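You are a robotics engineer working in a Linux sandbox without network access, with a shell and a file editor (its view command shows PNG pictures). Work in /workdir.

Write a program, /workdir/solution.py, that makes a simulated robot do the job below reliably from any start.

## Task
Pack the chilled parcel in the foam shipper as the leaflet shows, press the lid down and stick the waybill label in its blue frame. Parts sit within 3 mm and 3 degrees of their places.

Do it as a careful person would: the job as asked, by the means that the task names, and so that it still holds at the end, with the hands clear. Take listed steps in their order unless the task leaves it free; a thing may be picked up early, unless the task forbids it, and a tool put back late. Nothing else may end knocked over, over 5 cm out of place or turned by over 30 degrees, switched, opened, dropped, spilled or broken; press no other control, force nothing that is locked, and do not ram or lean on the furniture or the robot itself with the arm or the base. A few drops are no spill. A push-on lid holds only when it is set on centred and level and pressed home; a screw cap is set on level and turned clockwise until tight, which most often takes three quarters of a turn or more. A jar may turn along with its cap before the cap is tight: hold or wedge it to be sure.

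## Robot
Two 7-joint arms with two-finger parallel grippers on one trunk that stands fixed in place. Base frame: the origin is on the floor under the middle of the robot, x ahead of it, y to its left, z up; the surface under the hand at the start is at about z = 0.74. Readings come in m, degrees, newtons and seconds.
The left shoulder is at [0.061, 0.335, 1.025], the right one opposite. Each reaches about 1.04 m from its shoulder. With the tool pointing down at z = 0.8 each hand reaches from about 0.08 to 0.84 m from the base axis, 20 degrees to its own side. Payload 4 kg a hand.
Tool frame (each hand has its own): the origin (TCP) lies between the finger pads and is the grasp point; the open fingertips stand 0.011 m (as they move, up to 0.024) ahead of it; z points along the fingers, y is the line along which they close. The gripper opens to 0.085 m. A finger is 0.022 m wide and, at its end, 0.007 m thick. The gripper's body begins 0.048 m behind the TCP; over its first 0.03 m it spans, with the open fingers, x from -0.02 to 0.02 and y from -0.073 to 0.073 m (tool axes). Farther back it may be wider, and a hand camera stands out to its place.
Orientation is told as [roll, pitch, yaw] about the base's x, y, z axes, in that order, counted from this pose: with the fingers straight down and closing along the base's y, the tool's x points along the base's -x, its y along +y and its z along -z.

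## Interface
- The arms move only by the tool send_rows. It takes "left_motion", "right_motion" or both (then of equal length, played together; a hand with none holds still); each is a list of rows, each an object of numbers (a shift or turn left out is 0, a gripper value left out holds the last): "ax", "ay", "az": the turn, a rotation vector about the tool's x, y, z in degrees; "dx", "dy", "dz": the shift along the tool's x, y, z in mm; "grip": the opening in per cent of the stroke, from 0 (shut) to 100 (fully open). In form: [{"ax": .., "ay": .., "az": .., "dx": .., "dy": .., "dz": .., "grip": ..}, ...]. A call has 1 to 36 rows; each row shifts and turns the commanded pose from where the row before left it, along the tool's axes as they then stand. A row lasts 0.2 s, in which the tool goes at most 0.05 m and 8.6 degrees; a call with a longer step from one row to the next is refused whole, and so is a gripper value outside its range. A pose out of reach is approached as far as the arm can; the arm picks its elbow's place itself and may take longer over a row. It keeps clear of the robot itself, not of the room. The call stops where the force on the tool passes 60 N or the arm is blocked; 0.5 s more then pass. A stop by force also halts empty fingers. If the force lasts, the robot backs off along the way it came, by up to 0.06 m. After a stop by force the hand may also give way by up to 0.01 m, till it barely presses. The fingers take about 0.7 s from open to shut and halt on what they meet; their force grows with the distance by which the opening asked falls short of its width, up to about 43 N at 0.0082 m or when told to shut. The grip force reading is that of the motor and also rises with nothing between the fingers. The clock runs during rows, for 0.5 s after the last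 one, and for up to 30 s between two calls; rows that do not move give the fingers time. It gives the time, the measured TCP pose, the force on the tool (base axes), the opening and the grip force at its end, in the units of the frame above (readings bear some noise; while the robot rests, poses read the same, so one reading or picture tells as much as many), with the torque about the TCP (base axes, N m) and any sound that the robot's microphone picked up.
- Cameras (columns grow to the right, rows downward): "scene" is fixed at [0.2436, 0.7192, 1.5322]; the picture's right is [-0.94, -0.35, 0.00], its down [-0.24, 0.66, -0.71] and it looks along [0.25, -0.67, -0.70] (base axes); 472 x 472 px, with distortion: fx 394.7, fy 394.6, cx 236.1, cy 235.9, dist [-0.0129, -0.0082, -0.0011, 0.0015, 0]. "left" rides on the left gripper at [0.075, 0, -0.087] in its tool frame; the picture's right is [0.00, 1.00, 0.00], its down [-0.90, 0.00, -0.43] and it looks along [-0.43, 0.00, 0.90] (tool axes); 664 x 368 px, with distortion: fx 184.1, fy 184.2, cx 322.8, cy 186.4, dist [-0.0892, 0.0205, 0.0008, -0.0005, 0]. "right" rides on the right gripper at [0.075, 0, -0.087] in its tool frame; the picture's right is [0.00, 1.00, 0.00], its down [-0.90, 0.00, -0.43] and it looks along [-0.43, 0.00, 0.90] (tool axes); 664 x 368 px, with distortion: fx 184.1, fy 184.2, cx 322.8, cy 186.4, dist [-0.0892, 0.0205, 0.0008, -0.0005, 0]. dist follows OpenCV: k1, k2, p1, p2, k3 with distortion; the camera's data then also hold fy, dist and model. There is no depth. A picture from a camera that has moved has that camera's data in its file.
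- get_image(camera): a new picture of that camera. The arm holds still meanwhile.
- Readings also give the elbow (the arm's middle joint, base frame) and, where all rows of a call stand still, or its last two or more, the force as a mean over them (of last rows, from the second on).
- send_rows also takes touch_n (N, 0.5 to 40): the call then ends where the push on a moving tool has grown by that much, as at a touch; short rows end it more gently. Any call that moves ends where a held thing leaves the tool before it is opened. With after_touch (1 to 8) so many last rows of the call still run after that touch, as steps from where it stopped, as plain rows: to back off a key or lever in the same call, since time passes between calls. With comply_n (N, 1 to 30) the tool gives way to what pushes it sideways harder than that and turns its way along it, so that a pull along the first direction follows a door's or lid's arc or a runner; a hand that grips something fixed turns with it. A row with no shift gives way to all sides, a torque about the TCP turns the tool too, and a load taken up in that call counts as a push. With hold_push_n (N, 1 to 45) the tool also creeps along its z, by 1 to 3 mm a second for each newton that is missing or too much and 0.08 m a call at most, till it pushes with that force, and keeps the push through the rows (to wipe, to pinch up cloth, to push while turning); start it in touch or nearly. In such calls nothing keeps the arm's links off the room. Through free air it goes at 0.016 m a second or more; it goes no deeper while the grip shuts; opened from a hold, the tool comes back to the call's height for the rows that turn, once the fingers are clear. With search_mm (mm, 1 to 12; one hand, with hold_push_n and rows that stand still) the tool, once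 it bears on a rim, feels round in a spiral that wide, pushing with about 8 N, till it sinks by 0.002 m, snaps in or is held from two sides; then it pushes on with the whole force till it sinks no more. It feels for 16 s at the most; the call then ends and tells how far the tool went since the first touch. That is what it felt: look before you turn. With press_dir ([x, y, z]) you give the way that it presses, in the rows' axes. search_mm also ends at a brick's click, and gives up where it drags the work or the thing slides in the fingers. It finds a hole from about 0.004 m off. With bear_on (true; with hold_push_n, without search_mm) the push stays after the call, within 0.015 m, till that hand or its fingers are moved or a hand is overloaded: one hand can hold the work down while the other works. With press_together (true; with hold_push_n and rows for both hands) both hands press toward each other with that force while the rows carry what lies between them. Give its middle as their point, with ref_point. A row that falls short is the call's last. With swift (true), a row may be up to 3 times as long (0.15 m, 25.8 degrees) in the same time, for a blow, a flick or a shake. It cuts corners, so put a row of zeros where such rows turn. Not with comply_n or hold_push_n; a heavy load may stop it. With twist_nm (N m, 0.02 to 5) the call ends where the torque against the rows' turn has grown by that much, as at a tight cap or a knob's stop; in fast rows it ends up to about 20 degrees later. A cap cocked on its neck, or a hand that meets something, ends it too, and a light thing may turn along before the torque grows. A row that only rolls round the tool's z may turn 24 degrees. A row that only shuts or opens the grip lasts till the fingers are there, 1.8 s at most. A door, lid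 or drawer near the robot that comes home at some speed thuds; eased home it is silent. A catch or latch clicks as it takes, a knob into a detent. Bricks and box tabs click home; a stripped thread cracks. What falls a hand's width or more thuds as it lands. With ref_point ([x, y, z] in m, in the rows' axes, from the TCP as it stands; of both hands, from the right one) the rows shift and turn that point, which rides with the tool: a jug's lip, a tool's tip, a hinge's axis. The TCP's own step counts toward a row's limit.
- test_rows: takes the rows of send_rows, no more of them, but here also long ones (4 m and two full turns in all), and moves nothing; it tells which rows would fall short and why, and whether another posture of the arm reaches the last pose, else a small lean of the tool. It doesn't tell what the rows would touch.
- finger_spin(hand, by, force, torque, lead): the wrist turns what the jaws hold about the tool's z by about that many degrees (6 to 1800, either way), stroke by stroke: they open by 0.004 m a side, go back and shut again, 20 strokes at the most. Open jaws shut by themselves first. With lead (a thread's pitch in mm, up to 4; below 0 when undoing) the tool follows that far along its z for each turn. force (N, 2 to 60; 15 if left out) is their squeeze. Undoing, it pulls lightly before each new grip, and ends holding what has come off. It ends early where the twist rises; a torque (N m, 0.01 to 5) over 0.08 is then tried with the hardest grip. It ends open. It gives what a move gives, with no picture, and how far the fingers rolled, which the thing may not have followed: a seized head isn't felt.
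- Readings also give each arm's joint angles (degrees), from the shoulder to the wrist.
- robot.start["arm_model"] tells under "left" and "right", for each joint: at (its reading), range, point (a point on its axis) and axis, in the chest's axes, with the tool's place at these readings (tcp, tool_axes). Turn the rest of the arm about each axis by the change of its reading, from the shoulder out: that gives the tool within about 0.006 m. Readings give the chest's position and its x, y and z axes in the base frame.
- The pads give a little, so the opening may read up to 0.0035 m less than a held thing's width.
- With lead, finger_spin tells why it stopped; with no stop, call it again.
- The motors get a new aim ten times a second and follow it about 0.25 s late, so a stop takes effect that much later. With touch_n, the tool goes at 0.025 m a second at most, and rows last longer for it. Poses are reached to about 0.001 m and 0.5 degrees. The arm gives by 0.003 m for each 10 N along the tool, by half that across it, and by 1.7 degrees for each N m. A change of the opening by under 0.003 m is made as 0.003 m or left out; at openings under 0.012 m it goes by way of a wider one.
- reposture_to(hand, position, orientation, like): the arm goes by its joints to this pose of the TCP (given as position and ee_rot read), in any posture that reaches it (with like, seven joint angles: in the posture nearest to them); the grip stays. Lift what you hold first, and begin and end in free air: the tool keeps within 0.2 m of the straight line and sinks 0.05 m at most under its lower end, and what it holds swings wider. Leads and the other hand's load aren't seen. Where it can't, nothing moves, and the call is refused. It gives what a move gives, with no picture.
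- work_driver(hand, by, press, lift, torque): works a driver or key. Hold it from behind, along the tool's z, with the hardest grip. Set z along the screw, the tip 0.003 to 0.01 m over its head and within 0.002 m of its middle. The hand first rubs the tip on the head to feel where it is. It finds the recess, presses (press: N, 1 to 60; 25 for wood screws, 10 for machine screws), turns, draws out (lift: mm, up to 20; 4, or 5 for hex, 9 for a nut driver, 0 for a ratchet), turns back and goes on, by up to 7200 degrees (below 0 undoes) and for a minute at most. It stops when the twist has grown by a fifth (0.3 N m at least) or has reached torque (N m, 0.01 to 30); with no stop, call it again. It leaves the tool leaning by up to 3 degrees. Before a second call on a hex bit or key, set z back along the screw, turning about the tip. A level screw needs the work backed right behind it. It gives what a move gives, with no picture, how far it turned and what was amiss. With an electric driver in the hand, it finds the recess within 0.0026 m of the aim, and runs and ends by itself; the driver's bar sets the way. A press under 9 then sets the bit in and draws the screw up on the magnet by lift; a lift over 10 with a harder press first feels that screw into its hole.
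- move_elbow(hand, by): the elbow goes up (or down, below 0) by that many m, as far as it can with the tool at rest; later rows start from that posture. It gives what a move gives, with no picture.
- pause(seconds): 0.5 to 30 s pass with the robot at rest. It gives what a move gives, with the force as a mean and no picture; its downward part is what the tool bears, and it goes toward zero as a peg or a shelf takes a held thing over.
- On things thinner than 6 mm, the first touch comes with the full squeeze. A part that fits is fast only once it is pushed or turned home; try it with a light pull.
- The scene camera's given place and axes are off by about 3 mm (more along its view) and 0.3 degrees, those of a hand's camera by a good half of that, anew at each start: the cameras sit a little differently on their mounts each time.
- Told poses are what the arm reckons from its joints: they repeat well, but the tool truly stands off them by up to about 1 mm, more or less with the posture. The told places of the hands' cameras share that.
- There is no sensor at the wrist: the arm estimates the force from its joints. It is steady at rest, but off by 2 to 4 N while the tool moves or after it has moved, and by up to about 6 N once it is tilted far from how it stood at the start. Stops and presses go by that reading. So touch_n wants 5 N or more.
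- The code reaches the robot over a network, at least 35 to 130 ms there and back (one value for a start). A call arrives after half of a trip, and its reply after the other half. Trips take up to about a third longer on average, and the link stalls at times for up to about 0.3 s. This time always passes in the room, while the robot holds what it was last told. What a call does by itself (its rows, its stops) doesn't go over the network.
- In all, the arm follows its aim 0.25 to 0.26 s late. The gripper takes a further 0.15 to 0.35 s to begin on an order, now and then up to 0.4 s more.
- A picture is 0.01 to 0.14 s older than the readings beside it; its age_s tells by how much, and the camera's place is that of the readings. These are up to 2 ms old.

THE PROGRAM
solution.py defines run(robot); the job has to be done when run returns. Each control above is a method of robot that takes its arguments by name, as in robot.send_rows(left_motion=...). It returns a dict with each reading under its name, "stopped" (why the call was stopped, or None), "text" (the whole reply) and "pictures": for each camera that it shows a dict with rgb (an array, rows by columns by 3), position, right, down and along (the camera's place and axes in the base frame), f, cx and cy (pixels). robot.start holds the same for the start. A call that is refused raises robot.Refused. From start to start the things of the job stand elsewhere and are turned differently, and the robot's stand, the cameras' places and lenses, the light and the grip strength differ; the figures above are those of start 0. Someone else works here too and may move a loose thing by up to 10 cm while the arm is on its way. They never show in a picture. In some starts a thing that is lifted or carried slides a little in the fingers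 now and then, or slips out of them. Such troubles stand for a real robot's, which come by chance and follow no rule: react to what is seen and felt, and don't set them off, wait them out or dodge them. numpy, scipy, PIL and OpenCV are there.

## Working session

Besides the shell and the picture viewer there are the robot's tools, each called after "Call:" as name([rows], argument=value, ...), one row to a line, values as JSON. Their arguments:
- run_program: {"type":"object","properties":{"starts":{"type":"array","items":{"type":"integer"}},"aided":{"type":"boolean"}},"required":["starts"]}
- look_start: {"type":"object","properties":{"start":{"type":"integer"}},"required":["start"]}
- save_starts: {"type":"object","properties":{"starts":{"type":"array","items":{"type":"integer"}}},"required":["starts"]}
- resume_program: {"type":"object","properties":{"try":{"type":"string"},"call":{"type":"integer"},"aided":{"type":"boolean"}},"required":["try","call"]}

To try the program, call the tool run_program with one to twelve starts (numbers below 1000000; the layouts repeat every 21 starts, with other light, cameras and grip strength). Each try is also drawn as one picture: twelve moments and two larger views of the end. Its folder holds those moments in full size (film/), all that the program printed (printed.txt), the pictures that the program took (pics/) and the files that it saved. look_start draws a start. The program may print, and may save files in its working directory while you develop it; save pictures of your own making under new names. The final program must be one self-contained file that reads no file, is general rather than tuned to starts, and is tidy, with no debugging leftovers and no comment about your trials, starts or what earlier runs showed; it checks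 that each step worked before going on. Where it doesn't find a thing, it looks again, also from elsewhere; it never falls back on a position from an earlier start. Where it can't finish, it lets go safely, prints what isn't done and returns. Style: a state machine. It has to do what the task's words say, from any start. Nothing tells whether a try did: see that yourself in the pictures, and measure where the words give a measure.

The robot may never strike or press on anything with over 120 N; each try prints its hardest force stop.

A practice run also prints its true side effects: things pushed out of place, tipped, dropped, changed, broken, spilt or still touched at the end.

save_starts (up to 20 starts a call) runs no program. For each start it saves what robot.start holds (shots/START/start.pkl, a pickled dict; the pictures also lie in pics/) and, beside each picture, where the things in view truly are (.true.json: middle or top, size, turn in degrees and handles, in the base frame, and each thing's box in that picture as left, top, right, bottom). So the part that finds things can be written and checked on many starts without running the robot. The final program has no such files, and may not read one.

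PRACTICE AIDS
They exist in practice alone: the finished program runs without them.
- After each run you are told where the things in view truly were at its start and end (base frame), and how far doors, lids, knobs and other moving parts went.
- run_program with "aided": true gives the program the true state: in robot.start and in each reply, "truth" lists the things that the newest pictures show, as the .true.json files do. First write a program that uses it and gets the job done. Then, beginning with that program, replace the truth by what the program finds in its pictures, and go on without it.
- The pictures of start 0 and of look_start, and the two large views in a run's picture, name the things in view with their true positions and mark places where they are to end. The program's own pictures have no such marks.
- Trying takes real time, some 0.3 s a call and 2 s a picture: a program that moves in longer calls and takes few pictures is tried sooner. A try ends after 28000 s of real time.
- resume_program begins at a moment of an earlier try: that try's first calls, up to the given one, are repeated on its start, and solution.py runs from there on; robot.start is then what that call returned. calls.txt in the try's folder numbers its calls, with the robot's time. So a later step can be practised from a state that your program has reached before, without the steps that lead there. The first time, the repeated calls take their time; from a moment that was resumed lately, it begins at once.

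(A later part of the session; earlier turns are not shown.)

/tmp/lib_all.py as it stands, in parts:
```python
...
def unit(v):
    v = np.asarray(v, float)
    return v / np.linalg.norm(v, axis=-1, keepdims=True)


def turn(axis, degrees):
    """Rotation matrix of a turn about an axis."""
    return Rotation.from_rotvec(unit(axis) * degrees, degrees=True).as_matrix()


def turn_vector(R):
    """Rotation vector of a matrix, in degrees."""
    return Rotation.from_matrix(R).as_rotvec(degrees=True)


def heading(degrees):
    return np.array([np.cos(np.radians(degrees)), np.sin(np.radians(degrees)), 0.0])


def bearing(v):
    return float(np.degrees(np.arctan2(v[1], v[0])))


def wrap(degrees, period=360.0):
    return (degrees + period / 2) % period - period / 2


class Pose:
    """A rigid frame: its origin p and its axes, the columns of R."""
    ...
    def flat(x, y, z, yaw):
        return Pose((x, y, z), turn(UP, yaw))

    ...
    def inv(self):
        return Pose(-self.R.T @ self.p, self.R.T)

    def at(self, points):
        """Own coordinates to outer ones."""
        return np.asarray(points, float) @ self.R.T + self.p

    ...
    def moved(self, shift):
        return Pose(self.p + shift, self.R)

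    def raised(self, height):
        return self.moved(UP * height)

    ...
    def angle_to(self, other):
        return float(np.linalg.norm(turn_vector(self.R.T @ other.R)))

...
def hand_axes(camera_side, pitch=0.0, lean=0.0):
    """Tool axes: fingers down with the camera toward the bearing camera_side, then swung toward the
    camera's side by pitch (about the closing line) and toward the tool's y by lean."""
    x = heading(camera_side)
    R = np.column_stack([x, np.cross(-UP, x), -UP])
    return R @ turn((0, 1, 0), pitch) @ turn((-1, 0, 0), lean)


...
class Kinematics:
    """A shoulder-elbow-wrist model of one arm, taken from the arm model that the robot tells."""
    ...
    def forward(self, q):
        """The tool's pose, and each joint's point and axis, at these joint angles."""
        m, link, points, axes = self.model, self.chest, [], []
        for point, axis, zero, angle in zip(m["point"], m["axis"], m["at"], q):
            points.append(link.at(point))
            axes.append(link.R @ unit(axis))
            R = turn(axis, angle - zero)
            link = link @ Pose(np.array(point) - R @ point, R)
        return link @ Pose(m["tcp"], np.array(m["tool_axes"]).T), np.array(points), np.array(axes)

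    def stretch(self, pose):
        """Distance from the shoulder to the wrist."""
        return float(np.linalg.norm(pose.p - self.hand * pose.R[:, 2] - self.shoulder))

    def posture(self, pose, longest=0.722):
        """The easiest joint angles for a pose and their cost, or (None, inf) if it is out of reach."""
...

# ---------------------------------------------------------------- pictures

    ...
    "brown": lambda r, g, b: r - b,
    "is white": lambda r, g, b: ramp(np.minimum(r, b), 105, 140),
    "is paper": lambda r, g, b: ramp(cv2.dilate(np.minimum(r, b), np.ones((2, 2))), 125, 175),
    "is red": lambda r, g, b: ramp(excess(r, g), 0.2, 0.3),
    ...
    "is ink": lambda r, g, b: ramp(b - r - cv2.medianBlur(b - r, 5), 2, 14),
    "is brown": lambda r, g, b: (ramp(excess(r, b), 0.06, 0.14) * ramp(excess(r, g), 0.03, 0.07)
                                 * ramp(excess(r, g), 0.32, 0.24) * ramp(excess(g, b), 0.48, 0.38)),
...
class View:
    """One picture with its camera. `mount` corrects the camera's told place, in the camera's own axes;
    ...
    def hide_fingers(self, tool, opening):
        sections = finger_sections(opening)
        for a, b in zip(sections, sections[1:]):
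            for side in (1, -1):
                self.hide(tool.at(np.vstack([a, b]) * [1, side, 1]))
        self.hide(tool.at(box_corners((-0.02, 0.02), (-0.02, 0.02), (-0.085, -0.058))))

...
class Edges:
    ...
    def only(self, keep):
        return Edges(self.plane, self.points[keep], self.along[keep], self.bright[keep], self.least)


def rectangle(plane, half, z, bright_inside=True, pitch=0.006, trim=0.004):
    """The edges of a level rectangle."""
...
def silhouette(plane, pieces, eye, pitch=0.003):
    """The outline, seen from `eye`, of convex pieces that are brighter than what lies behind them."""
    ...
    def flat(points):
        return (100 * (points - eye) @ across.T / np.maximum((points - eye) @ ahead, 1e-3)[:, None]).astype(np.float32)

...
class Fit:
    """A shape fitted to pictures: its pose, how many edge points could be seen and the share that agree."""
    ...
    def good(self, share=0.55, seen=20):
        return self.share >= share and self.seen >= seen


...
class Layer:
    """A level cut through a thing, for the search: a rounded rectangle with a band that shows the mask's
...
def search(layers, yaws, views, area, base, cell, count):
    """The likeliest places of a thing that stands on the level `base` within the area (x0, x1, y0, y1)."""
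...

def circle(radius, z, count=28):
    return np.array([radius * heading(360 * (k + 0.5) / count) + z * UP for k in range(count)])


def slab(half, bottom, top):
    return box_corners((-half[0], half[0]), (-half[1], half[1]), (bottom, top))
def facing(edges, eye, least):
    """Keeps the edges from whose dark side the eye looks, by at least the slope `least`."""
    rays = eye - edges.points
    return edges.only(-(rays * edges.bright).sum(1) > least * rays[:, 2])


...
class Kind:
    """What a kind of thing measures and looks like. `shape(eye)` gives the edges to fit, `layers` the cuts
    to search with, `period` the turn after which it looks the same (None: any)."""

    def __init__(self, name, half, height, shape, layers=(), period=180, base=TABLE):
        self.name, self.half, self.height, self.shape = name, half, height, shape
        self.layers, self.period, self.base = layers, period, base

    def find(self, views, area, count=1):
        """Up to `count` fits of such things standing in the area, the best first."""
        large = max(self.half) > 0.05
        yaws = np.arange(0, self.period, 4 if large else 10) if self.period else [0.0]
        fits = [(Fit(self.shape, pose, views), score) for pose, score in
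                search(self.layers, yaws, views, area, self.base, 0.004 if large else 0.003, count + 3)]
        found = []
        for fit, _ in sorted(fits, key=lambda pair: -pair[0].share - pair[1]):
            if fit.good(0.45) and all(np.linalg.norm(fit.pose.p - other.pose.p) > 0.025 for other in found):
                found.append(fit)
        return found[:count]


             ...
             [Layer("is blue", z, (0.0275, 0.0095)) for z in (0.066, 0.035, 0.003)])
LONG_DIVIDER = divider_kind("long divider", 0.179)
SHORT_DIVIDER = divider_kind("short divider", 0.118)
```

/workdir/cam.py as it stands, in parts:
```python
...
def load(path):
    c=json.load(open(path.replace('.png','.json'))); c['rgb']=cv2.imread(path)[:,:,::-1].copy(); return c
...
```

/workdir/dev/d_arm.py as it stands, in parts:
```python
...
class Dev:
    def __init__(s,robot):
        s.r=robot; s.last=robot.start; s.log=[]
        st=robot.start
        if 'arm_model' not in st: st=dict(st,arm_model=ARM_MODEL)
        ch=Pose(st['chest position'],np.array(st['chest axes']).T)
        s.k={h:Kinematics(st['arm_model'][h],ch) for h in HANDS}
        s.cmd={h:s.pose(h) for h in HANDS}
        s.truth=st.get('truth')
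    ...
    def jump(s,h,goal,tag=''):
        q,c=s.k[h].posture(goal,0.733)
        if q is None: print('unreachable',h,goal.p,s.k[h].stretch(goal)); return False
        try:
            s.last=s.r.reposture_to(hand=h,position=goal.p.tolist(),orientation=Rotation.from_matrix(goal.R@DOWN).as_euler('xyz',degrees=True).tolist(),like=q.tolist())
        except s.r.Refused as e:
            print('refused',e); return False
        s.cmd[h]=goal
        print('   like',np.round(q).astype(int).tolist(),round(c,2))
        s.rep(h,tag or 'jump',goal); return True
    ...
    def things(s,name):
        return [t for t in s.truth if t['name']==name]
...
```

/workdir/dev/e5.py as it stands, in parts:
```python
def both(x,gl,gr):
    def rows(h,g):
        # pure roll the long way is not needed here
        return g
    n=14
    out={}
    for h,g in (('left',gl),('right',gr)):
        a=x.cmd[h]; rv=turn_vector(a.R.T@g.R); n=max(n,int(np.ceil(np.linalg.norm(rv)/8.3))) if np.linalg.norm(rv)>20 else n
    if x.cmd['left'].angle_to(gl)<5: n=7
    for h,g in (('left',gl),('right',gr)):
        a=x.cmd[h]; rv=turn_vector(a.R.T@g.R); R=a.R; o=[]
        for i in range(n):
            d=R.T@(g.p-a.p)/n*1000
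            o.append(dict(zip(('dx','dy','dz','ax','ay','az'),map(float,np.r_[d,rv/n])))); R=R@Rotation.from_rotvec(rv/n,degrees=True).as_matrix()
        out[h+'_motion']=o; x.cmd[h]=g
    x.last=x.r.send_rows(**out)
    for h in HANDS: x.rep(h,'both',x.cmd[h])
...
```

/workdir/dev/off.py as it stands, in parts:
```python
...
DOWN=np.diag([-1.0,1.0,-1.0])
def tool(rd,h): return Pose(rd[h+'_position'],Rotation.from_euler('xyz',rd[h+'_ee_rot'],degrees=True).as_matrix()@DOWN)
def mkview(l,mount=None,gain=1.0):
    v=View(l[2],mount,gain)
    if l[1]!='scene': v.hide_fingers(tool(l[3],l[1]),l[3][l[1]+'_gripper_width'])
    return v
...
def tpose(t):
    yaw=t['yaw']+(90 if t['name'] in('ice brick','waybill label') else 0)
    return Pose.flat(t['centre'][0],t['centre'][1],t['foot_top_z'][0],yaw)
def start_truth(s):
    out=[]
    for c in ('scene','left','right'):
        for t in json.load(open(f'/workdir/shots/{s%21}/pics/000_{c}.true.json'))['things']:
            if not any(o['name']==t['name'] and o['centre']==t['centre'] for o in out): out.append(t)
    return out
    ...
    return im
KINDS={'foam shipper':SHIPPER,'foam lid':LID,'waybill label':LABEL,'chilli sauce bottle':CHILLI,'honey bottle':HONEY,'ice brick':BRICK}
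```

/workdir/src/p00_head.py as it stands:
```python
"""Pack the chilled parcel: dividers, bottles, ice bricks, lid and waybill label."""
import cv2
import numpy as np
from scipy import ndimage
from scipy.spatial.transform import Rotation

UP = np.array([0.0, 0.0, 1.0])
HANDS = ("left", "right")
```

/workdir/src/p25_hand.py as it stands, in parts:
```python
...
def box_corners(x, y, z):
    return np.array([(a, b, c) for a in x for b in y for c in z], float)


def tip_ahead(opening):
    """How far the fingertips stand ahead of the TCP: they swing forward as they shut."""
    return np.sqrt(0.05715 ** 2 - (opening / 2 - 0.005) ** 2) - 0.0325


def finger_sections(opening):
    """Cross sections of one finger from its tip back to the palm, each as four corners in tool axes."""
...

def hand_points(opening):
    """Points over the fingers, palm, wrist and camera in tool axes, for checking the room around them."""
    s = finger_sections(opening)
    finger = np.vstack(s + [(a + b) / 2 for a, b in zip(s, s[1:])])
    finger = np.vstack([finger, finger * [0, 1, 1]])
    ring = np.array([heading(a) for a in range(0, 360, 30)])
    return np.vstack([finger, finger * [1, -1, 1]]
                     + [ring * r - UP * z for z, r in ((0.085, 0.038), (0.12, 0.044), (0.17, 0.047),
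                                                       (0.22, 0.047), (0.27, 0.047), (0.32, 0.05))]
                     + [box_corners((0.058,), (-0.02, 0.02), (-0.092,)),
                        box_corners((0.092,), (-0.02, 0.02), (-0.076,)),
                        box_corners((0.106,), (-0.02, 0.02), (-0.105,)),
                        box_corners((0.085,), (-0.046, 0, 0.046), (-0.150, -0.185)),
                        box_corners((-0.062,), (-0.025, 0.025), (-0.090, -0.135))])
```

View /workdir/v/a.png

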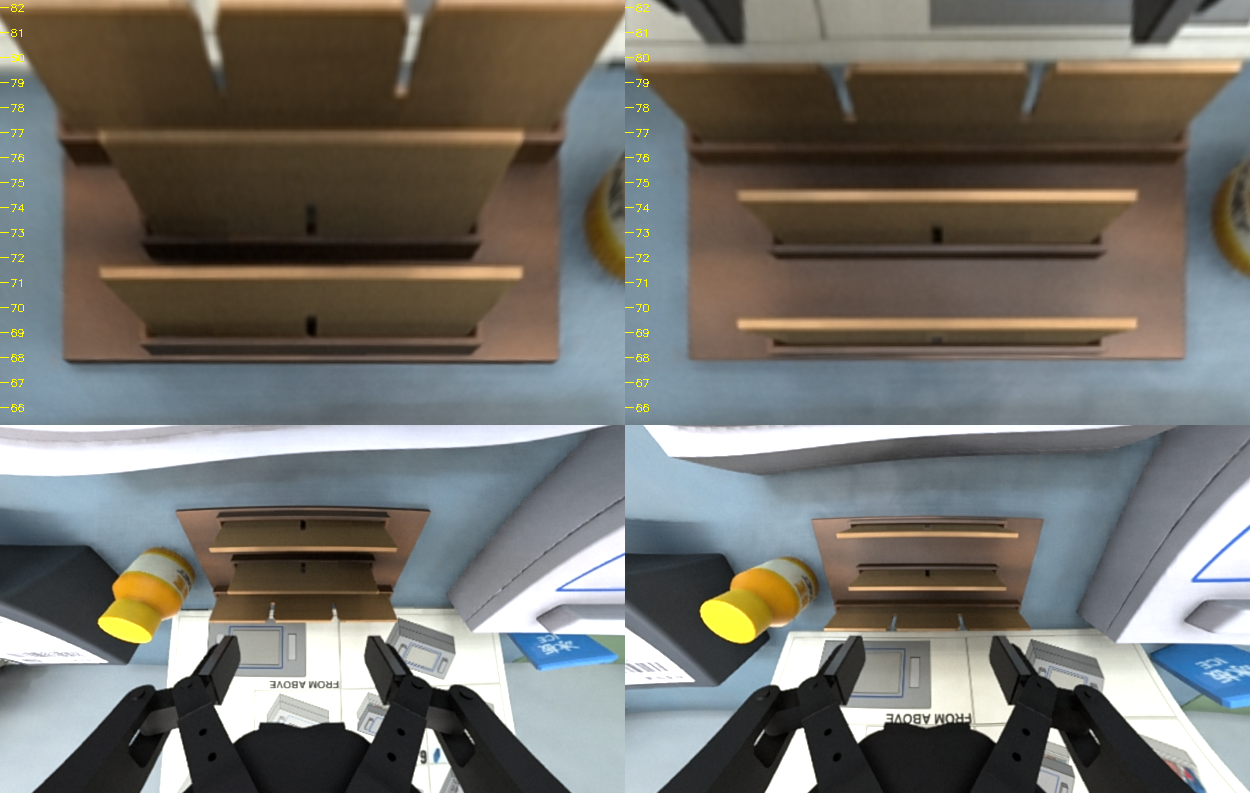

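```bash
cd /workdir && cat > src/p05_const.py <<'E'
# Sizes in metres. A thing's origin is the middle of its underside, its x its long level axis.
TABLE = 0.740
SHIPPER_HALF = (0.1365, 0.078)          # outside of the shipper and of the lid
CAVITY_HALF = (0.119, 0.0605)
CROSS_WALL = 0.093                      # the walls between the bottles' bay and the brick pockets
FLOOR, WALL_TOP, LEDGE, LIP = 0.0155, 0.042, 0.054, 0.063
LID_TOP, HANDLE_TOP = 0.0555, 0.074
HANDLE_AT, HANDLE_HALF = 0.103, (0.010, 0.035)
FRAME_HALF, FRAME_LINE = (0.0745, 0.0555), 0.004
LABEL_HALF, LABEL_LEVEL = (0.065, 0.046), 0.0755
RACK_HALF, RACK_TOP, RACK_SLOTS = (0.099, 0.058), 0.005, (-0.026, 0.012, 0.050)
FULL_OPENING = 0.085
E
cat > src/p40_kinds.py <<'E'


# ---------------------------------------------------------------- the things of the job

def circle(radius, z, count=28):
    return np.array([radius * heading(360 * (k + 0.5) / count) + z * UP for k in range(count)])


def slab(half, bottom, top):
    return box_corners((-half[0], half[0]), (-half[1], half[1]), (bottom, top))


def facing(edges, eye, least):
    """Keeps the edges from whose dark side the eye looks, by at least the slope `least`."""
    rays = eye - edges.points
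    return edges.only(-(rays * edges.bright).sum(1) > least * rays[:, 2])


class Body:
    """An upright box in a thing's axes, with its upright edges rounded by `radius`."""

    def __init__(self, half, bottom, top, centre=(0, 0), radius=0.0):
        self.centre = np.array([*centre, (bottom + top) / 2])
        self.half, self.radius = np.array([*half, (top - bottom) / 2]), radius
        if radius:
            self.corners = np.vstack([circle(radius, bottom, 12), circle(radius, top, 12)])
        else:
            self.corners = slab(half, bottom, top) + [*centre, 0]

    def distance(self, points):
        q = np.abs(points - self.centre) - self.half + [self.radius, self.radius, 0]
        side = np.hypot(*np.maximum(q[:, :2], 0).T) + np.minimum(q[:, :2].max(1), 0) - self.radius
        return np.hypot(np.maximum(side, 0), np.maximum(q[:, 2], 0)) + np.minimum(np.maximum(side, q[:, 2]), 0)


class Kind:
    """What a kind of thing measures and looks like. `shape(eye)` gives the edges to fit, `layers` the cuts
    to search with, `period` the turn after which it looks the same (None: any)."""

    def __init__(self, name, bodies, shape, layers=(), period=180, base=TABLE):
        self.name, self.bodies, self.shape = name, bodies, shape
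        self.layers, self.period, self.base = layers, period, base
        self.corners = np.vstack([body.corners for body in bodies])
        self.size = np.hypot(*self.corners[:, :2].T).max()
        self.height = self.corners[:, 2].max()

    def find(self, views, area, count=1):
        """Up to `count` fits of such things standing in the area, the best first."""
        large = self.size > 0.05
        yaws = np.arange(0, self.period, 4 if large else 10) if self.period else [0.0]
        fits = [(Fit(self.shape, pose, views), score) for pose, score in
                search(self.layers, yaws, views, area, self.base, 0.004 if large else 0.003, count + 3)]
        found = []
        for fit, _ in sorted(fits, key=lambda pair: -pair[0].share - pair[1]):
            if fit.good(0.45) and all(np.linalg.norm(fit.pose.p - other.pose.p) > 0.025 for other in found):
                found.append(fit)
        return found[:count]


SHIPPER_OUTSIDE = rectangle("light", SHIPPER_HALF, LEDGE)
SHIPPER_INSIDE = rectangle("light", CAVITY_HALF, LIP, bright_inside=False)
LID_EDGES = [rectangle("light", SHIPPER_HALF, LID_TOP),
             rectangle("blue", np.add(FRAME_HALF, FRAME_LINE / 2), LID_TOP, trim=0.007),
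             rectangle("blue", np.subtract(FRAME_HALF, FRAME_LINE / 2), LID_TOP, bright_inside=False, trim=0.007)]
LABEL_EDGES = rectangle("light", LABEL_HALF, 0.0, pitch=0.004)
RACK_EDGES = rectangle("brown", RACK_HALF, RACK_TOP)
BOTTLE_PIECES = [np.vstack([circle(0.0175, 0.078), circle(0.0175, 0.058)]),
                 np.vstack([circle(0.017, 0.058), circle(0.026, 0.045), circle(0.026, 0.034)])]


def shipper_shape(eye):
    return [facing(SHIPPER_OUTSIDE, eye, -1.0), facing(SHIPPER_INSIDE, eye, 0.15)]


def rack_shape(eye):
    return [facing(RACK_EDGES, eye, -0.3)]


def bottle_kind(name, colour):
    bodies = [Body((r, r), bottom, top, radius=r)
              for r, bottom, top in ((0.026, 0, 0.047), (0.0215, 0.047, 0.053), (0.0175, 0.053, 0.078))]
    layers = [Layer("is " + colour, z, (r, r), r) for z, r in ((0.077, 0.0175), (0.042, 0.026))]
    return Kind(name, bodies, lambda eye: [silhouette(colour, BOTTLE_PIECES, eye)], layers, None)


def divider_kind(name, length):
    half = (length / 2, 0.0015)
    top = rectangle("brown", half, 0.044, pitch=0.004, trim=0.001)
    return Kind(name, [Body(half, 0, 0.044)], lambda eye: [top])


WALL = 0.0175 / 2
SHIPPER = Kind("shipper",
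               [Body(SHIPPER_HALF, 0, FLOOR)]
               + [Body((SHIPPER_HALF[0], WALL), 0, LIP, (0, s * (CAVITY_HALF[1] + WALL))) for s in (-1, 1)]
               + [Body((WALL, SHIPPER_HALF[1]), 0, LIP, (s * (CAVITY_HALF[0] + WALL), 0)) for s in (-1, 1)]
               + [Body((0.0035, CAVITY_HALF[1]), 0, WALL_TOP, (s * CROSS_WALL, 0)) for s in (-1, 1)],
               shipper_shape,
               [Layer("is white", LEDGE, SHIPPER_HALF, shows=(-0.015, -0.002)),
                Layer("is white", LIP, CAVITY_HALF, shows=(0.001, 0.008), lacks=(-0.010, -0.002))])
LID = Kind("lid",
           [Body(SHIPPER_HALF, 0, LID_TOP)] + [Body(HANDLE_HALF, LID_TOP, HANDLE_TOP, (s * HANDLE_AT, 0)) for s in (-1, 1)],
           lambda eye: LID_EDGES,
           [Layer("is white", LID_TOP, SHIPPER_HALF, shows=(-0.03, -0.002)),
            Layer("is ink", LID_TOP, FRAME_HALF, shows=(-0.002, 0.002), lacks=(0.006, 0.012))])
LABEL = Kind("waybill label", [Body(LABEL_HALF, 0, 0.0005)], lambda eye: [LABEL_EDGES],
             [Layer("is paper", 0.0, LABEL_HALF, shows=(-0.012, -0.001))], base=TABLE + LABEL_LEVEL)
RACK = Kind("divider rack", [Body(RACK_HALF, 0, 0.013)], rack_shape,
            [Layer("is brown", RACK_TOP, RACK_HALF, shows=(-0.03, -0.002))])
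CHILLI = bottle_kind("chilli sauce bottle", "red")
HONEY = bottle_kind("honey bottle", "yellow")
BRICK = Kind("ice brick", [Body((0.0275, 0.0095), 0, 0.068)],
             lambda eye: [silhouette("blue", [slab((0.027, 0.009), 0.0005, 0.0675)], eye)],
             [Layer("is blue", z, (0.0275, 0.0095)) for z in (0.066, 0.035, 0.003)])
LONG_DIVIDER = divider_kind("long divider", 0.179)
SHORT_DIVIDER = divider_kind("short divider", 0.118)
E
python3 - <<'E'
s=open('/workdir/src/p25_hand.py').read()
old=s[s.index("def hand_points"):]
new='''@functools.lru_cache(maxsize=None)
def hand_points(opening):
    """Points over the fingers, palm, wrist and camera in tool axes, for checking the room around them."""
    s = finger_sections(opening)
    finger = np.vstack([a + (b - a) * t for a, b in zip(s, s[1:]) for t in (0, 0.33, 0.67)] + s[-1:])
    finger = np.vstack([finger, finger * [0, 1, 1]])
    return np.vstack([finger, finger * [1, -1, 1]]
                     + [circle(r, -z, 12) for z, r in ((0.085, 0.038), (0.12, 0.044), (0.17, 0.047),
                                                       (0.22, 0.047), (0.27, 0.047), (0.32, 0.05))]
                     + [box_corners((0.058,), (-0.02, 0.02), (-0.092,)),
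                        box_corners((0.092,), (-0.02, 0.02), (-0.076,)),
                        box_corners((0.106,), (-0.02, 0.02), (-0.105,)),
                        box_corners((0.085,), (-0.046, 0, 0.046), (-0.150, -0.185)),
                        box_corners((-0.062,), (-0.025, 0.025), (-0.090, -0.135))])
'''
s=s.replace(old,new)
s=s.replace('''def tip_ahead''','''def circle(radius, z, count=28):
    return np.array([radius * heading(360 * (k + 0.5) / count) + z * UP for k in range(count)])


def tip_ahead''')
open('/workdir/src/p25_hand.py','w').write(s)
s=open('/workdir/src/p40_kinds.py').read()
s=s.replace('''def circle(radius, z, count=28):
    return np.array([radius * heading(360 * (k + 0.5) / count) + z * UP for k in range(count)])


''','')
open('/workdir/src/p40_kinds.py','w').write(s)
s=open('/workdir/src/p00_head.py').read()
s=s.replace("import cv2\n","import functools\n\nimport cv2\n")
open('/workdir/src/p00_head.py','w').write(s)
E
cat > src/p45_room.py <<'E'


# ---------------------------------------------------------------- the room

class Thing:
    """A thing of the job where it was last seen; `place` is its place in the shipper once it is packed."""

    def __init__(self, kind, pose):
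        self.kind, self.pose, self.place = kind, pose, None


LEAFLET = Body((0.215, 0.05), 0, 0.31, (0.045, -0.05))
LEAFLET_FOOT = Pose((0, -0.064, 0), turn((1, 0, 0), 30))
NEXT_STATIONS = [Body((0.25, 0.2), 0, 0.10, (-0.73, 0.08)), Body((0.2, 0.1), 0, 0.27, (-0.78, -0.17)),
                 Body((0.2, 0.3), 0, 0.09, (0.85, 0.1))]
BACK_WALL = Body((1.0, 0.1), 0, 1.0, (0, -0.35))
TABLE_TOP = Body((2.0, 2.0), TABLE - 0.1, TABLE)
DISPENSER = Body((0.054, 0.056), -LABEL_LEVEL, 0, (0.021, 0))


class Room:
    """What stands on the table. The fixed furniture is placed from the divider rack, whose y faces the robot."""

    def __init__(self):
        self.things, self.dispenser = [], None

    def all(self, kind):
        return [thing for thing in self.things if thing.kind is kind]

    def one(self, kind):
        return next(iter(self.all(kind)), None)

    def move(self, thing, pose):
        """Notes a thing's new pose. What is packed goes along with the shipper."""
        if thing.kind.period:
            spin = pose.yaw - thing.pose.yaw
            pose = pose @ Pose.flat(0, 0, 0, wrap(spin, thing.kind.period) - spin)
        if thing.kind is SHIPPER:
            for packed in self.things:
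                if packed.place:
                    packed.pose = pose @ thing.pose.inv() @ packed.pose
        thing.pose = pose

    def obstacles(self, without=None):
        found = [(Pose(), [TABLE_TOP])] + [(t.pose, t.kind.bodies) for t in self.things if t is not without]
        if self.dispenser:
            found.append((self.dispenser, [DISPENSER]))
        for rack in self.all(RACK):
            found += [(rack.pose @ LEAFLET_FOOT, [LEAFLET]), (rack.pose, NEXT_STATIONS + [BACK_WALL])]
        return found

    def gaps(self, points, without=None, heed=0.04):
        """The distances of these points from each obstacle that lies within `heed` of them."""
        gaps = [heed]
        for pose, bodies in self.obstacles(without):
            local = pose.local(points)
            low, high = local.min(0) - heed, local.max(0) + heed
            gaps += [body.distance(local).min() for body in bodies
                     if (body.centre + body.half > low).all() and (body.centre - body.half < high).all()]
        return np.array(gaps)

    def highest(self, without=None):
        return max([TABLE + 0.095] + [t.pose.p[2] + t.kind.height for t in self.things if t is not without])
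E
cat > src/p50_arm.py <<'E'


# ---------------------------------------------------------------- the arms

DOWN = np.diag([-1.0, 1.0, -1.0])


class Setback(Exception):
    """A step that didn't work out."""


def between(a, b, step, twist=0.0):
    """Poses along the straight way from a to b, at most `step` apart, turning by `twist` about the vertical."""
    rest = turn_vector(a.R.T @ turn(UP, -twist) @ b.R)
    count = int(np.ceil(max(np.linalg.norm(b.p - a.p) / step, (abs(twist) + np.linalg.norm(rest)) / 8, 1)))
    return [Pose(a.p + (b.p - a.p) * t,
                 turn(UP, twist * t) @ a.R @ Rotation.from_rotvec(rest * t, degrees=True).as_matrix())
            for t in np.arange(1, count + 1) / count]


class Link:
    """The robot's controls, and the newest readings."""

    def __init__(self, robot):
        self.robot, self.readings = robot, dict(robot.start)

    def call(self, control, **arguments):
        try:
            reply = getattr(self.robot, control)(**arguments)
        except self.robot.Refused as refusal:
            raise Setback(f"{control} was refused: {refusal}") from refusal
        self.readings.update(reply)
        return reply


class Arm:
    """One arm with its camera. `aim` is the pose that it was last sent to."""

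    def __init__(self, link, hand):
        self.link, self.hand = link, hand
        chest = Pose(link.readings["chest position"], np.array(link.readings["chest axes"]).T)
        self.kinematics = Kinematics(link.readings["arm_model"][hand], chest)
        self.aim, self.opening = self.pose, FULL_OPENING
        self.mount, self.gain = Pose(), 1.0
        self.rest = Pose((0.42, 0.45 * self.kinematics.outward, 1.02), hand_axes(0))

    def reading(self, name):
        return self.link.readings[f"{self.hand}_{name}"]

    @property
    def pose(self):
        turned = Rotation.from_euler("xyz", self.reading("ee_rot"), degrees=True).as_matrix()
        return Pose(self.reading("position"), turned @ DOWN)

    @property
    def width(self):
        return self.reading("gripper_width")

    def is_at(self, pose, distance, angle):
        return np.linalg.norm(self.pose.p - pose.p) < distance and self.pose.angle_to(pose) < angle

    def follow(self, path, opening=None, **options):
        """Goes along the poses, one a row. Tells whether the hand came to the last one."""
        path = [self.aim] + path + path[-1:]
        rows = [dict(zip(("dx", "dy", "dz", "ax", "ay", "az"),
                         np.r_[1000 * a.local(b.p), turn_vector(a.R.T @ b.R)].tolist()))
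                for a, b in zip(path, path[1:])]
        if opening is not None:
            rows[0]["grip"], self.opening = 100 * opening / FULL_OPENING, opening
        for first in range(0, len(rows), 36):
            part = rows[first:first + 36]
            reply = self.link.call("send_rows", **{self.hand + "_motion": part}, **options)
            self.aim = path[first + len(part)]
            came = not reply["stopped"] and self.is_at(self.aim, 0.012, 4)
            if not came or not self.is_at(self.aim, 0.0022, 1.2):
                self.aim = self.pose
            if not came:
                return False
        return True

    def line(self, goal, step=0.03, **options):
        return self.follow(between(self.aim, goal, step), **options)

    def settle(self, goal):
        """Takes out what the hand stands off the goal, and gives the aim at which it stands best."""
        for _ in range(3):
            off = goal.p - self.pose.p
            if np.hypot(*off[:2]) < 0.0005 and abs(off[2]) < 0.001 and self.pose.angle_to(goal) < 0.6:
                break
            self.line(Pose(self.aim.p + 0.8 * off, goal.R))
        return self.aim

    def grip(self, opening):
        self.opening = opening
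        self.link.call("send_rows", **{self.hand + "_motion": [{"grip": 100 * opening / FULL_OPENING}]})

    def reposture(self, goal):
        angles, _ = self.kinematics.posture(goal, 0.733)
        if angles is None:
            raise Setback(f"the {self.hand} arm can't reach there")
        orientation = Rotation.from_matrix(goal.R @ DOWN).as_euler("xyz", degrees=True)
        reply = self.link.call("reposture_to", hand=self.hand, position=goal.p.tolist(),
                               orientation=orientation.tolist(), like=angles.tolist())
        self.aim = goal if self.is_at(goal, 0.0022, 1.2) else self.pose
        if reply["stopped"]:
            raise Setback(f"the {self.hand} arm was stopped")

    def within_reach(self, pose):
        """The pose, drawn in level toward the shoulder as far as the arm's length demands."""
        wrist = pose.p - self.kinematics.hand * pose.R[:, 2] - self.kinematics.shoulder
        spare = np.sqrt(max(0.727 ** 2 - wrist[2] ** 2, 0)) - np.hypot(*wrist[:2])
        return pose.moved(min(spare, 0) * unit(wrist * [1, 1, 0]))

    def twist_to(self, goal):
        """The turn about the vertical to the goal that keeps the wrist's last joint within its range."""
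        x, y, z, w = Rotation.from_matrix(goal.R @ self.aim.R.T).as_quat()
        twist = wrap(np.degrees(2 * np.arctan2(z, w)))
        angles, _ = self.kinematics.posture(self.within_reach(goal), 0.733)
        if angles is None:
            return twist
        now, then = (bearing(p.p - self.kinematics.hand * p.R[:, 2] - self.kinematics.shoulder) for p in (self.aim, goal))
        roll = self.reading("joint angles")[6] + wrap(then - now) - angles[6]
        return roll + wrap(twist - roll)

    def travel(self, goal, room, load=None, opening=None):
        """Goes up, across over everything on the table, and down to the goal."""
        shape = hand_points(FULL_OPENING)
        if load:
            shape = np.vstack([shape, load.in_hand.at(load.thing.kind.corners)])
        thing, twist = load and load.thing, self.twist_to(goal)
        level = room.highest(thing) + 0.014
        first, last = (pose.raised(max(0.0, level - pose.at(shape)[:, 2].min())) for pose in (self.aim, goal))
        routes = []
        for back, up in ((0, 0), (0.05, 0), (0.1, 0), (0.05, 0.05), (0.15, 0.05), (-0.08, 0.05)):
            detour = np.array([-back, 0, up])
            a, b = first.moved(detour), last.moved(detour)
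            across = between(first, a, 0.04) + between(a, b, 0.046, twist) + between(b, last, 0.04)
            across = [self.within_reach(pose) for pose in across]
            routes.append((min(room.gaps(pose.at(shape), thing).min() for pose in across), across))
            if routes[-1][0] > 0.012:
                break
        across = max(routes, key=lambda route: route[0])[1]
        corners = [self.aim, self.within_reach(first)] + across + [goal]
        path = [pose for a, b in zip(corners, corners[1:]) if np.linalg.norm(a.p - b.p) > 2e-4 or a.angle_to(b) > 0.1
                for pose in between(a, b, 0.048 if b in across else 0.03)]
        if not self.follow(path or [goal], opening):
            if self.link.readings["stopped"]:
                raise Setback(f"the {self.hand} arm was stopped on its way")
            self.reposture(self.within_reach(last))
        if not self.is_at(goal, 0.0022, 1.2) and not self.line(goal):
            raise Setback(f"the {self.hand} arm didn't get there")

    def view(self, picture):
        view = View(picture, self.mount, self.gain)
        view.hide_fingers(self.pose, self.width)
        return view

    def look(self):
        return self.view(self.link.robot.get_image(camera=self.hand)["pictures"][self.hand])
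E
cat > src/p60_plan.py <<'E'


# ---------------------------------------------------------------- grasps and places

class Place:
    """Where a part belongs, in the shipper's axes. It passes the rim shifted by `bias`."""

    def __init__(self, kind, x, y, yaw=0.0, z=FLOOR, bias=(0, 0, 0)):
        self.kind, self.pose, self.bias = kind, Pose.flat(x, y, z, yaw), np.array(bias, float)


SIDES = (-1, 1)
PACKING = ([Place(LONG_DIVIDER, 0, 0)]
           + [Place(SHORT_DIVIDER, 0.030 * a, 0, 90) for a in SIDES]
           + [Place(HONEY, 0, 0.0304 * b) for b in SIDES]
           + [Place(CHILLI, 0.0604 * a, 0.0304 * b) for a in SIDES for b in SIDES]
           + [Place(BRICK, 0.1075 * a, 0.0305 * b, 90, bias=(-0.002 * a, -0.001 * b, 0)) for a in SIDES for b in SIDES]
           + [Place(LID, 0, 0, z=LEDGE)])


class Grasp:
    """A way to hold a thing. The pads meet it at `x` along it and reach from the height `low` up to its top;
    `side` and `pitch` turn the hand in the thing's axes; a divider may be tipped by `lean` in its rack."""

    def __init__(self, kind, width, opening, release, low, side, pitch, x=0.0, lean=0.0, cost=0.0):
        self.width, self.opening, self.release = width, opening, release
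        self.depth = kind.height - low
        axes, swing = hand_axes(side, pitch), np.radians(pitch)
        back = self.depth / 2 * np.cos(swing)
        contact = np.array([x, 0, low + back * np.cos(swing) + 0.011 * abs(np.sin(swing))])
        self.tool = Pose(contact - (tip_ahead(width) - back) * axes[:, 2], axes)
        self.tipped = Pose(R=turn((1, 0, 0), lean))
        self.cost = cost + (pitch / 18) ** 2 + (pitch < 0) + abs(lean) / 3


def divider_grasps(kind, offsets):
    return [Grasp(kind, 0.003, 0.022, 0.014, 0.014, side, pitch, x, lean) for side in (0, 180) for x in offsets
            for pitch in (0, 12, 24, 35, -12, -24) for lean in (0, 4, -4, 8, -8)]


def bottle_grasps(kind):
    return [Grasp(kind, 0.035, 0.055, 0.047, 0.059, side, pitch) for side in range(0, 360, 30)
            for pitch in (0, 12, 24, 36, -15, -30)]


PITCHES = (0, 10, 20, 30, 40, -10, -20, -30)
GRASPS = {
    LONG_DIVIDER: divider_grasps(LONG_DIVIDER, (0.0,)),
    SHORT_DIVIDER: divider_grasps(SHORT_DIVIDER, (-0.030, -0.021, 0.021, 0.030)),
    CHILLI: bottle_grasps(CHILLI),
    HONEY: bottle_grasps(HONEY),
    BRICK: [Grasp(BRICK, 0.019, 0.036, 0.026, 0.0495, side, pitch) for side in (0, 180) for pitch in PITCHES],
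    LID: [Grasp(LID, 0.020, 0.040, 0.036, LID_TOP + 0.002, side, pitch, x) for side in (90, 270)
          for x in (-HANDLE_AT, HANDLE_AT) for pitch in PITCHES],
}
# Grasps that only serve to set a thing down nearer by.
SPARE_GRASPS = {BRICK: [Grasp(BRICK, 0.055, 0.075, 0.07, 0.04, side, pitch) for side in (90, 270) for pitch in PITCHES]}


class Plan:
    """One part's move: the arm and grasp that take it, and its place, turned by `spin`."""

    def __init__(self, arm, thing, grasp, place, spin, cost):
        self.arm, self.thing, self.grasp, self.place, self.spin, self.cost = arm, thing, grasp, place, spin, cost
        self.in_hand = grasp.tool.inv()

    def pick(self):
        return self.thing.pose @ self.grasp.tipped @ self.grasp.tool


def effort(room, arm, tool, opening, thing):
    """How awkward it is for the hand to come down to a pose: infinite if it is out of reach or blocked."""
    cost = arm.kinematics.posture(tool)[1]
    if np.isfinite(cost):
        cost += arm.kinematics.posture(tool.raised(0.05), 0.731)[1]
    if np.isfinite(cost):
        gaps = room.gaps(tool.at(hand_points(opening)), thing, heed=0.015)
        cost += np.inf if gaps.min() < 0.001 else 4 * ((1 - np.minimum(gaps, 0.015) / 0.015) ** 2).sum()
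    return cost


def best_plan(room, arms, thing, grasps, target, place):
    """The easiest way to take a thing to the target pose, or None."""
    best, known = None, {}
    for arm in arms:
        for grasp in sorted(grasps, key=lambda grasp: grasp.cost):
            least = best.cost if best else np.inf
            cost = grasp.cost + 1.5 * arms.index(arm)
            if cost < least:
                cost += effort(room, arm, thing.pose @ grasp.tipped @ grasp.tool, grasp.opening, thing)
            for spin in range(0, 360, thing.kind.period or 30) if cost < least else ():
                tool = target @ Pose.flat(0, 0, 0, spin) @ grasp.tool
                key = (arm.hand, *np.round(tool.p, 4), *np.round(tool.R[:, 0], 3))
                if key not in known:
                    known[key] = effort(room, arm, tool, grasp.release, thing)
                if cost + known[key] < least:
                    least = cost + known[key]
                    best = Plan(arm, thing, grasp, place, spin, least)
    return best
E
cat > dev/t5.py <<'E'
from off import *
class FakeRobot:
    Refused=Exception
    def __init__(s,n): s.start=pickle.load(open(f'/workdir/shots/{n}/start.pkl','rb'))
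def true_room(s):
    room=Room(); tr=start_truth(s)
    for t in tr:
        k=dict(KINDS,**{'long divider':LONG_DIVIDER,'short divider':SHORT_DIVIDER}).get(t['name'])
        if k:
            p=tpose(t)
            if k is LABEL:
                if p.R[0,0]<0: p=p@Pose.flat(0,0,0,180)
                room.dispenser=p
            if not k.period: p=Pose(p.p)
            room.things.append(Thing(k,p))
        if k is LONG_DIVIDER: room.things.append(Thing(RACK,Pose.flat(p.p[0]-0.026,p.p[1],TABLE,90)))
    return room
if __name__=='__main__':
  for s in range(20):
    link=Link(FakeRobot(s)); arms=[Arm(link,h) for h in HANDS]; room=true_room(s); sh=room.one(SHIPPER); o=[]; t0=time.time()
    for place in PACKING:
        cands=sorted([t for t in room.all(place.kind) if not t.place],key=lambda t:np.linalg.norm(t.pose.p-sh.pose.p))
        if not cands: o.append('?'); continue
        for t in cands:
            plan=best_plan(room,arms,t,GRASPS[t.kind],sh.pose@place.pose,place)
            if plan: break
        if plan:
            g=plan.grasp; pitch=np.degrees(np.arcsin(g.tool.R[2,0]))
            o.append('%s%s%d%s:%.0f'%(place.kind.name[0],plan.arm.hand[0].upper(),round(pitch),'/%d'%round(g.tipped.tilt) if g.tipped.tilt>1 else '',plan.cost))
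            arms.sort(key=lambda a:a is not plan.arm)
        else: t=cands[0]; o.append(place.kind.name[0]+'XXX')
        t.pose=sh.pose@place.pose; t.place=place
    print(s,'%.1fs'%(time.time()-t0),' '.join(o))
E
cd dev && python3 t5.py
```

```text
0 0.6s lR12/4:9 sR0:5 sR12:3 hR0:0 hR0:0 cR0:0 cR0:1 cR0:0 cR0:1 iL30:15 iL10:9 iL10:9 iXXX lL0:0
1 0.5s lL12/8:9 sL0:2 sL12:3 hL12:1 hR0:2 cR0:0 cR0:1 cR0:0 cR12:1 iR10:9 iL10:11 iL10:9 iL30:12 lL0:0
2 0.6s lL24/4:9 sL0:2 sL12:3 hL24:2 hL12:0 cL0:0 cL12:1 cL0:0 cR0:2 iR10:9 iL10:10 iL30:12 iL-20:11 lL0:0
3 0.5s lL12/8:9 sL0:2 sL12:3 hL24:2 hR0:2 cR0:0 cR0:1 cR0:0 cR0:1 iR10:9 iR10:9 iL10:10 iL30:11 lL0:0
4 0.5s lL24/4:9 sL0:2 sL12:3 hL12:0 hL0:0 cL0:0 cL0:1 cR0:2 cR12:1 iR10:9 iL10:10 iL10:9 iL10:9 lL0:0
5 0.5s lR24/4:11 sR0:2 sR12:4 hR0:0 hR0:0 cR0:0 cR0:1 cR0:0 cR0:1 iL10:11 iL10:9 iL10:9 iL10:10 lL0:0
6 0.6s lXXX sR0:7 sR12/4:6 hR0:0 hR24:2 cR0:0 cR0:1 cR0:0 cR0:1 iR10:9 iL10:10 iL30:14 iL40:19 lL10:2
7 0.5s lR12/4:8 sR0:2 sR0:2 hR0:0 hR0:0 cR0:0 cR0:1 cR0:0 cR0:1 iR10:9 iL30:17 iL20:10 iL20:11 lL10:0
8 0.6s lR0/4:7 sR0:2 sR0:2 hR0:0 hR0:0 cR0:0 cR0:1 cR0:1 cR0:1 iR10:10 iR20:10 iL10:11 iL10:9 lL0:0
9 0.5s lR12/8:11 sR0:2 sR12:4 hR0:0 hR0:0 cR0:0 cR0:1 cR0:0 cR0:1 iR10:9 iL10:10 iL10:9 iL40:21 lL0:0
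10 0.5s lR12/4:9 sR0:2 sR12:3 hR0:0 hR0:0 cR0:0 cR0:1 cR0:0 cR12:1 iR10:9 iL10:10 iL10:9 iXXX lL0:0
11 0.8s lR12/4:9 sR12/8:14 sR12:3 hR0:0 hR0:0 cR0:0 cR0:1 cR0:0 cR0:1 iR10:9 iL10:10 iL10:9 iL20:10 lL0:1
12 0.8s lL12/8:9 sR12:5 sR12/4:5 hR0:0 hR0:0 cR0:0 cR0:1 cR0:0 cR0:1 iR10:10 iL10:10 iL10:10 iL10:9 lL10:0
13 0.7s lR12/4:9 sR0/4:7 sR12:3 hR-15:2 hR0:0 cR0:0 cR0:1 cR0:0 cR0:1 iL20:12 iL10:9 iL10:9 iL30:13 lL0:0
14 0.6s lXXX sR0/4:4 sR12/4:6 hR0:0 hR0:0 cR0:0 cR0:1 cR0:0 cR24:2 iL10:10 iL10:9 iL10:9 iL10:10 lL10:1
15 0.8s lL24/4:9 sL12/8:14 sL12:3 hR0:2 hR0:0 cR0:0 cR12:1 cR0:0 cR0:1 iR10:9 iL10:11 iL10:9 iL10:10 lL0:0
16 0.8s lR12/4:8 sR0/4:7 sR0:2 hR0:0 hR0:0 cR0:0 cR0:1 cR0:0 cR0:1 iR10:9 iL10:10 iL-20:12 iL30:12 lL10:1
17 0.6s lL24/4:9 sL0:2 sL12:3 hL12:0 hL12:0 cL0:0 cR12:3 cR0:0 cR24:2 iR10:9 iL10:10 iL30:12 iL10:9 lL0:0
18 0.6s lR12/4:9 sR0:2 sR12:3 hR0:0 hR0:0 cR0:0 cR12:2 cR0:0 cR12:1 iL10:10 iL10:9 iL10:9 iL10:9 lL0:0
19 0.8s lXXX sR12/8:12 sXXX hR0:0 hR0:0 cR0:0 cR12:1 cR0:0 cR0:1 iR10:9 iL10:13 iL10:9 iL20:10 lL0:1
```

```bash
cd /workdir && python3 - <<'E'
s=open('/workdir/src/p60_plan.py').read()
s=s.replace("(pitch / 18) ** 2 + (pitch < 0) + abs(lean) / 3","abs(pitch) / 12 + (pitch / 30) ** 2 + (pitch < 0) + abs(lean) / 3")
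s=s.replace("for pitch in (0, 12, 24, 35, -12, -24) for lean in (0, 4, -4, 8, -8)]","for pitch in (0, 12, 24, 33, 42, -12, -24) for lean in (0, 3, -3, 6, -6, 9, -9)]")
s=s.replace("""    cost = arm.kinematics.posture(tool)[1]
    if np.isfinite(cost):
        cost += arm.kinematics.posture(tool.raised(0.05), 0.731)[1]
""","""    cost = arm.kinematics.posture(tool, 0.727)[1] + (min(0, arm.kinematics.outward * tool.p[1] + 0.08) / 0.08) ** 2
    if np.isfinite(cost):
        cost += arm.kinematics.posture(tool.raised(0.04), 0.733)[1]
""")
open('/workdir/src/p60_plan.py','w').write(s)
E
cd dev && python3 t5.py
```

```text
0 0.7s lR12/3:10 sR0:5 sR0/3:3 hR0:0 hR0:0 cR0:0 cR0:1 cR0:0 cR0:1 iL30:15 iL0:9 iL10:12 iXXX lL0:0
1 0.6s lL12/6:10 sL0:2 sL12:4 hR0:2 hR0:0 cR0:0 cR0:1 cR0:0 cR12:2 iR0:10 iL0:11 iL0:9 iL30:13 lL0:0
2 0.5s lL12/6:10 sL0:2 sL12:4 hR12:3 hR0:0 cR0:0 cR0:1 cR0:0 cR0:1 iR0:11 iL0:11 iL30:12 iL10:12 lL0:0
3 0.5s lL12/6:10 sL0:2 sL12:4 hR0:2 hR0:0 cR0:0 cR0:1 cR0:0 cR0:1 iL0:11 iL10:11 iL0:9 iL30:12 lL0:0
4 0.6s lL12/6:10 sL0:2 sL12:4 hR0:2 hR0:0 cR0:0 cR0:1 cR0:0 cR12:2 iL0:11 iL0:9 iL0:9 iL0:9 lL0:0
5 0.5s lR12/6:12 sR0:2 sR12:4 hR0:0 hR0:0 cR0:0 cR0:1 cR0:0 cR0:1 iL0:11 iL0:10 iL0:10 iL10:11 lL0:0
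6 0.6s lR12/9:15 sR0:6 sR0/9:6 hR0:0 hR24:3 cR0:0 cR0:1 cR0:0 cR0:1 iL0:11 iL10:9 iL30:20 iL40:24 lL0:2
7 0.4s lR12/3:8 sR0:2 sR0:2 hR0:0 hR0:0 cR0:0 cR0:1 cR0:0 cR0:1 iL0:11 iL30:16 iL10:14 iL20:16 lL0:0
8 0.5s lR0/3:7 sR0:2 sR0:2 hR0:0 hR0:0 cR0:0 cR0:1 cR0:1 cR0:1 iR0:10 iL0:12 iL0:11 iL0:14 lL0:2
9 0.5s lR12/6:12 sR0:2 sR12:4 hR0:0 hR0:0 cR0:0 cR0:1 cR0:0 cR0:1 iL0:11 iL0:9 iL0:10 iL40:21 lL0:0
10 0.5s lR12/6:10 sR0:2 sR0/3:3 hR0:0 hR0:0 cR0:0 cR0:1 cR0:0 cR0:1 iR0:10 iL0:11 iL0:9 iXXX lL0:0
11 1.0s lR12/3:10 sR12/6:12 sR0/3:3 hR0:0 hR0:0 cR0:0 cR0:1 cR0:0 cR0:1 iL0:11 iL0:9 iL10:11 iL20:12 lL0:1
12 0.9s lL12/6:10 sR12:5 sR12/3:6 hR0:0 hR0:0 cR0:0 cR0:1 cR0:0 cR0:1 iL0:11 iL0:9 iL10:11 iL0:10 lL10:1
13 0.8s lR12/3:10 sR0/3:7 sR0/3:3 hR-15:3 hR0:0 cR0:0 cR0:1 cR0:0 cR0:1 iL20:14 iL10:11 iL10:9 iL30:14 lL0:0
14 0.5s lR12/9:15 sR0/3:3 sR0/9:6 hR0:0 hR0:0 cR0:0 cR0:1 cR0:0 cR24:3 iL0:11 iL0:10 iL10:12 iL10:13 lL0:1
15 1.1s lL12/6:10 sL12/9:16 sL12:4 hR0:2 hR0:0 cR0:0 cR12:2 cR0:0 cR0:1 iL0:12 iL0:10 iL0:9 iL10:11 lL0:0
16 0.8s lR12/3:8 sR0/3:7 sR0:2 hR0:0 hR0:0 cR0:0 cR0:1 cR0:0 cR0:1 iR0:10 iL0:11 iL-20:16 iL30:16 lL0:1
17 0.6s lL12/6:10 sL0:2 sL12:4 hR0:2 hR0:0 cR0:0 cR0:2 cR0:0 cR12:3 iR0:10 iL0:11 iL30:12 iL0:9 lL0:0
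18 0.5s lR12/3:10 sR0:2 sR0/3:3 hR0:0 hR0:0 cR0:0 cR0:2 cR0:0 cR12:2 iL0:11 iL0:10 iL10:9 iL0:9 lL0:0
19 1.1s lXXX sR12/6:12 sXXX hR0:0 hR0:0 cR0:0 cR12:2 cR0:0 cR0:1 iL0:11 iL10:12 iL10:10 iL20:11 lL0:1
```

```bash
cd /workdir/dev && cat > t6.py <<'E'
from t5 import *
link=Link(FakeRobot(19)); arms=[Arm(link,h) for h in HANDS]; room=true_room(19)
for t in room.things: print(t.kind.name,t.pose.p,round(t.pose.yaw))
t=room.one(LONG_DIVIDER); a=arms[1]; sh=room.one(SHIPPER)
o=[]
for g in GRASPS[LONG_DIVIDER]:
    tool=t.pose@g.tipped@g.tool
    o.append((a.kinematics.stretch(tool),a.kinematics.stretch(tool.raised(.04)),round(np.degrees(np.arcsin(g.tool.R[2,0]))),round(g.tipped.tilt),round(bearing(tool.R[:,0])),room.gaps(tool.at(hand_points(g.opening)),t).min(),[effort(room,a,sh.pose@PACKING[0].pose@Pose.flat(0,0,0,s)@g.tool,g.release,t) for s in (0,180)]))
for x in sorted(o)[:6]: print(x)
E
python3 t6.py; cat e4.py | head -20
```

```text
shipper [ 0.629 -0.02   0.74 ] -89
long divider [ 0.813 -0.02   0.745] -90
divider rack [ 0.787 -0.02   0.74 ] 90
short divider [ 0.775 -0.02   0.745] -90
short divider [ 0.737 -0.02   0.745] -90
chilli sauce bottle [ 0.763 -0.212  0.74 ] 0
honey bottle [ 0.611 -0.223  0.74 ] 0
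chilli sauce bottle [ 0.417 -0.145  0.74 ] 0
chilli sauce bottle [ 0.476 -0.371  0.74 ] 0
honey bottle [ 0.463 -0.289  0.74 ] 0
chilli sauce bottle [0.45  0.007 0.74 ] 0
ice brick [0.519 0.365 0.74 ] 168
ice brick [0.357 0.192 0.74 ] 115
ice brick [0.682 0.386 0.74 ] 140
ice brick [0.765 0.355 0.74 ] 87
lid [0.667 0.226 0.74 ] 2
waybill label [ 0.729 -0.34   0.815] -19
(0.7170375536145831, 0.7173879810593375, 42, 9, 98, np.float64(-0.0011459672300326352), [np.float64(0.738124074522119), inf])
(0.7189125494080678, 0.7209376236039318, 33, 9, 96, np.float64(-0.0011469260867396558), [np.float64(0.424853859573835), inf])
(0.7259838717282898, 0.7292631922655296, -24, 9, -86, np.float64(-0.0002798968607993918), [np.float64(0.47036422642812803), np.float64(4.066239691742971)])
(0.7259838717282898, 0.7292631922655296, 24, 9, 94, np.float64(-0.0002798968607993918), [np.float64(0.2350142901081099), np.float64(5.440821898503329)])
(0.7308784373064772, 0.7313230063980463, 42, 6, 95, np.float64(0.0007665825734497977), [np.float64(0.738124074522119), inf])
(0.7342655163064377, 0.7363597865503431, 33, 6, 94, np.float64(0.0002940986170206167), [np.float64(0.424853859573835), inf])
def run(robot):
    x=Dev(robot); h='right'
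    S=x.things('foam shipper')[0]; D=x.things('long divider')[0]; c=np.array(D['centre'])
    x.line('left',Pose([0.36,0.45,1.05],hand_axes(150)))
    pitch,lean=35,8
    R=hand_axes(90,pitch,lean)
    tip=np.array([c[0]-0.028*np.sin(np.radians(lean)),c[1],0.775])
    g=Pose(tip-0.018*R[:,2],R)
    x.jump(h,g.raised(0.10).moved([-0.02,0,0])); x.grip(h,0.022); x.pic(h,'hover')
    x.line(h,g.raised(0.035)); x.pic(h,'near')
    x.line(h,g,step=0.01); x.pic(h,'at')
    x.grip(h,0.0); x.pic(h,'held'); x.show('long divider')
    for k in range(4):
        x.line(h,x.cmd[h].moved([-0.0006,0,0.004]),step=0.002); x.pic(h,'lift'); x.show('long divider')
    x.line(h,x.cmd[h].moved([-0.01,0,0.07])); x.pic(h,'up'); x.show('long divider')
    s=np.array(S['centre'])
    R=hand_axes(S['yaw']+180,pitch,0)
    g=Pose(np.array([s[0],s[1],0.786])-0.018*R[:,2],R)
    x.line(h,g.raised(0.08)); x.pic(h,'over'); x.show('long divider')
    x.line(h,g.raised(0.035)); x.pic(h,'over2'); x.show('long divider')
```

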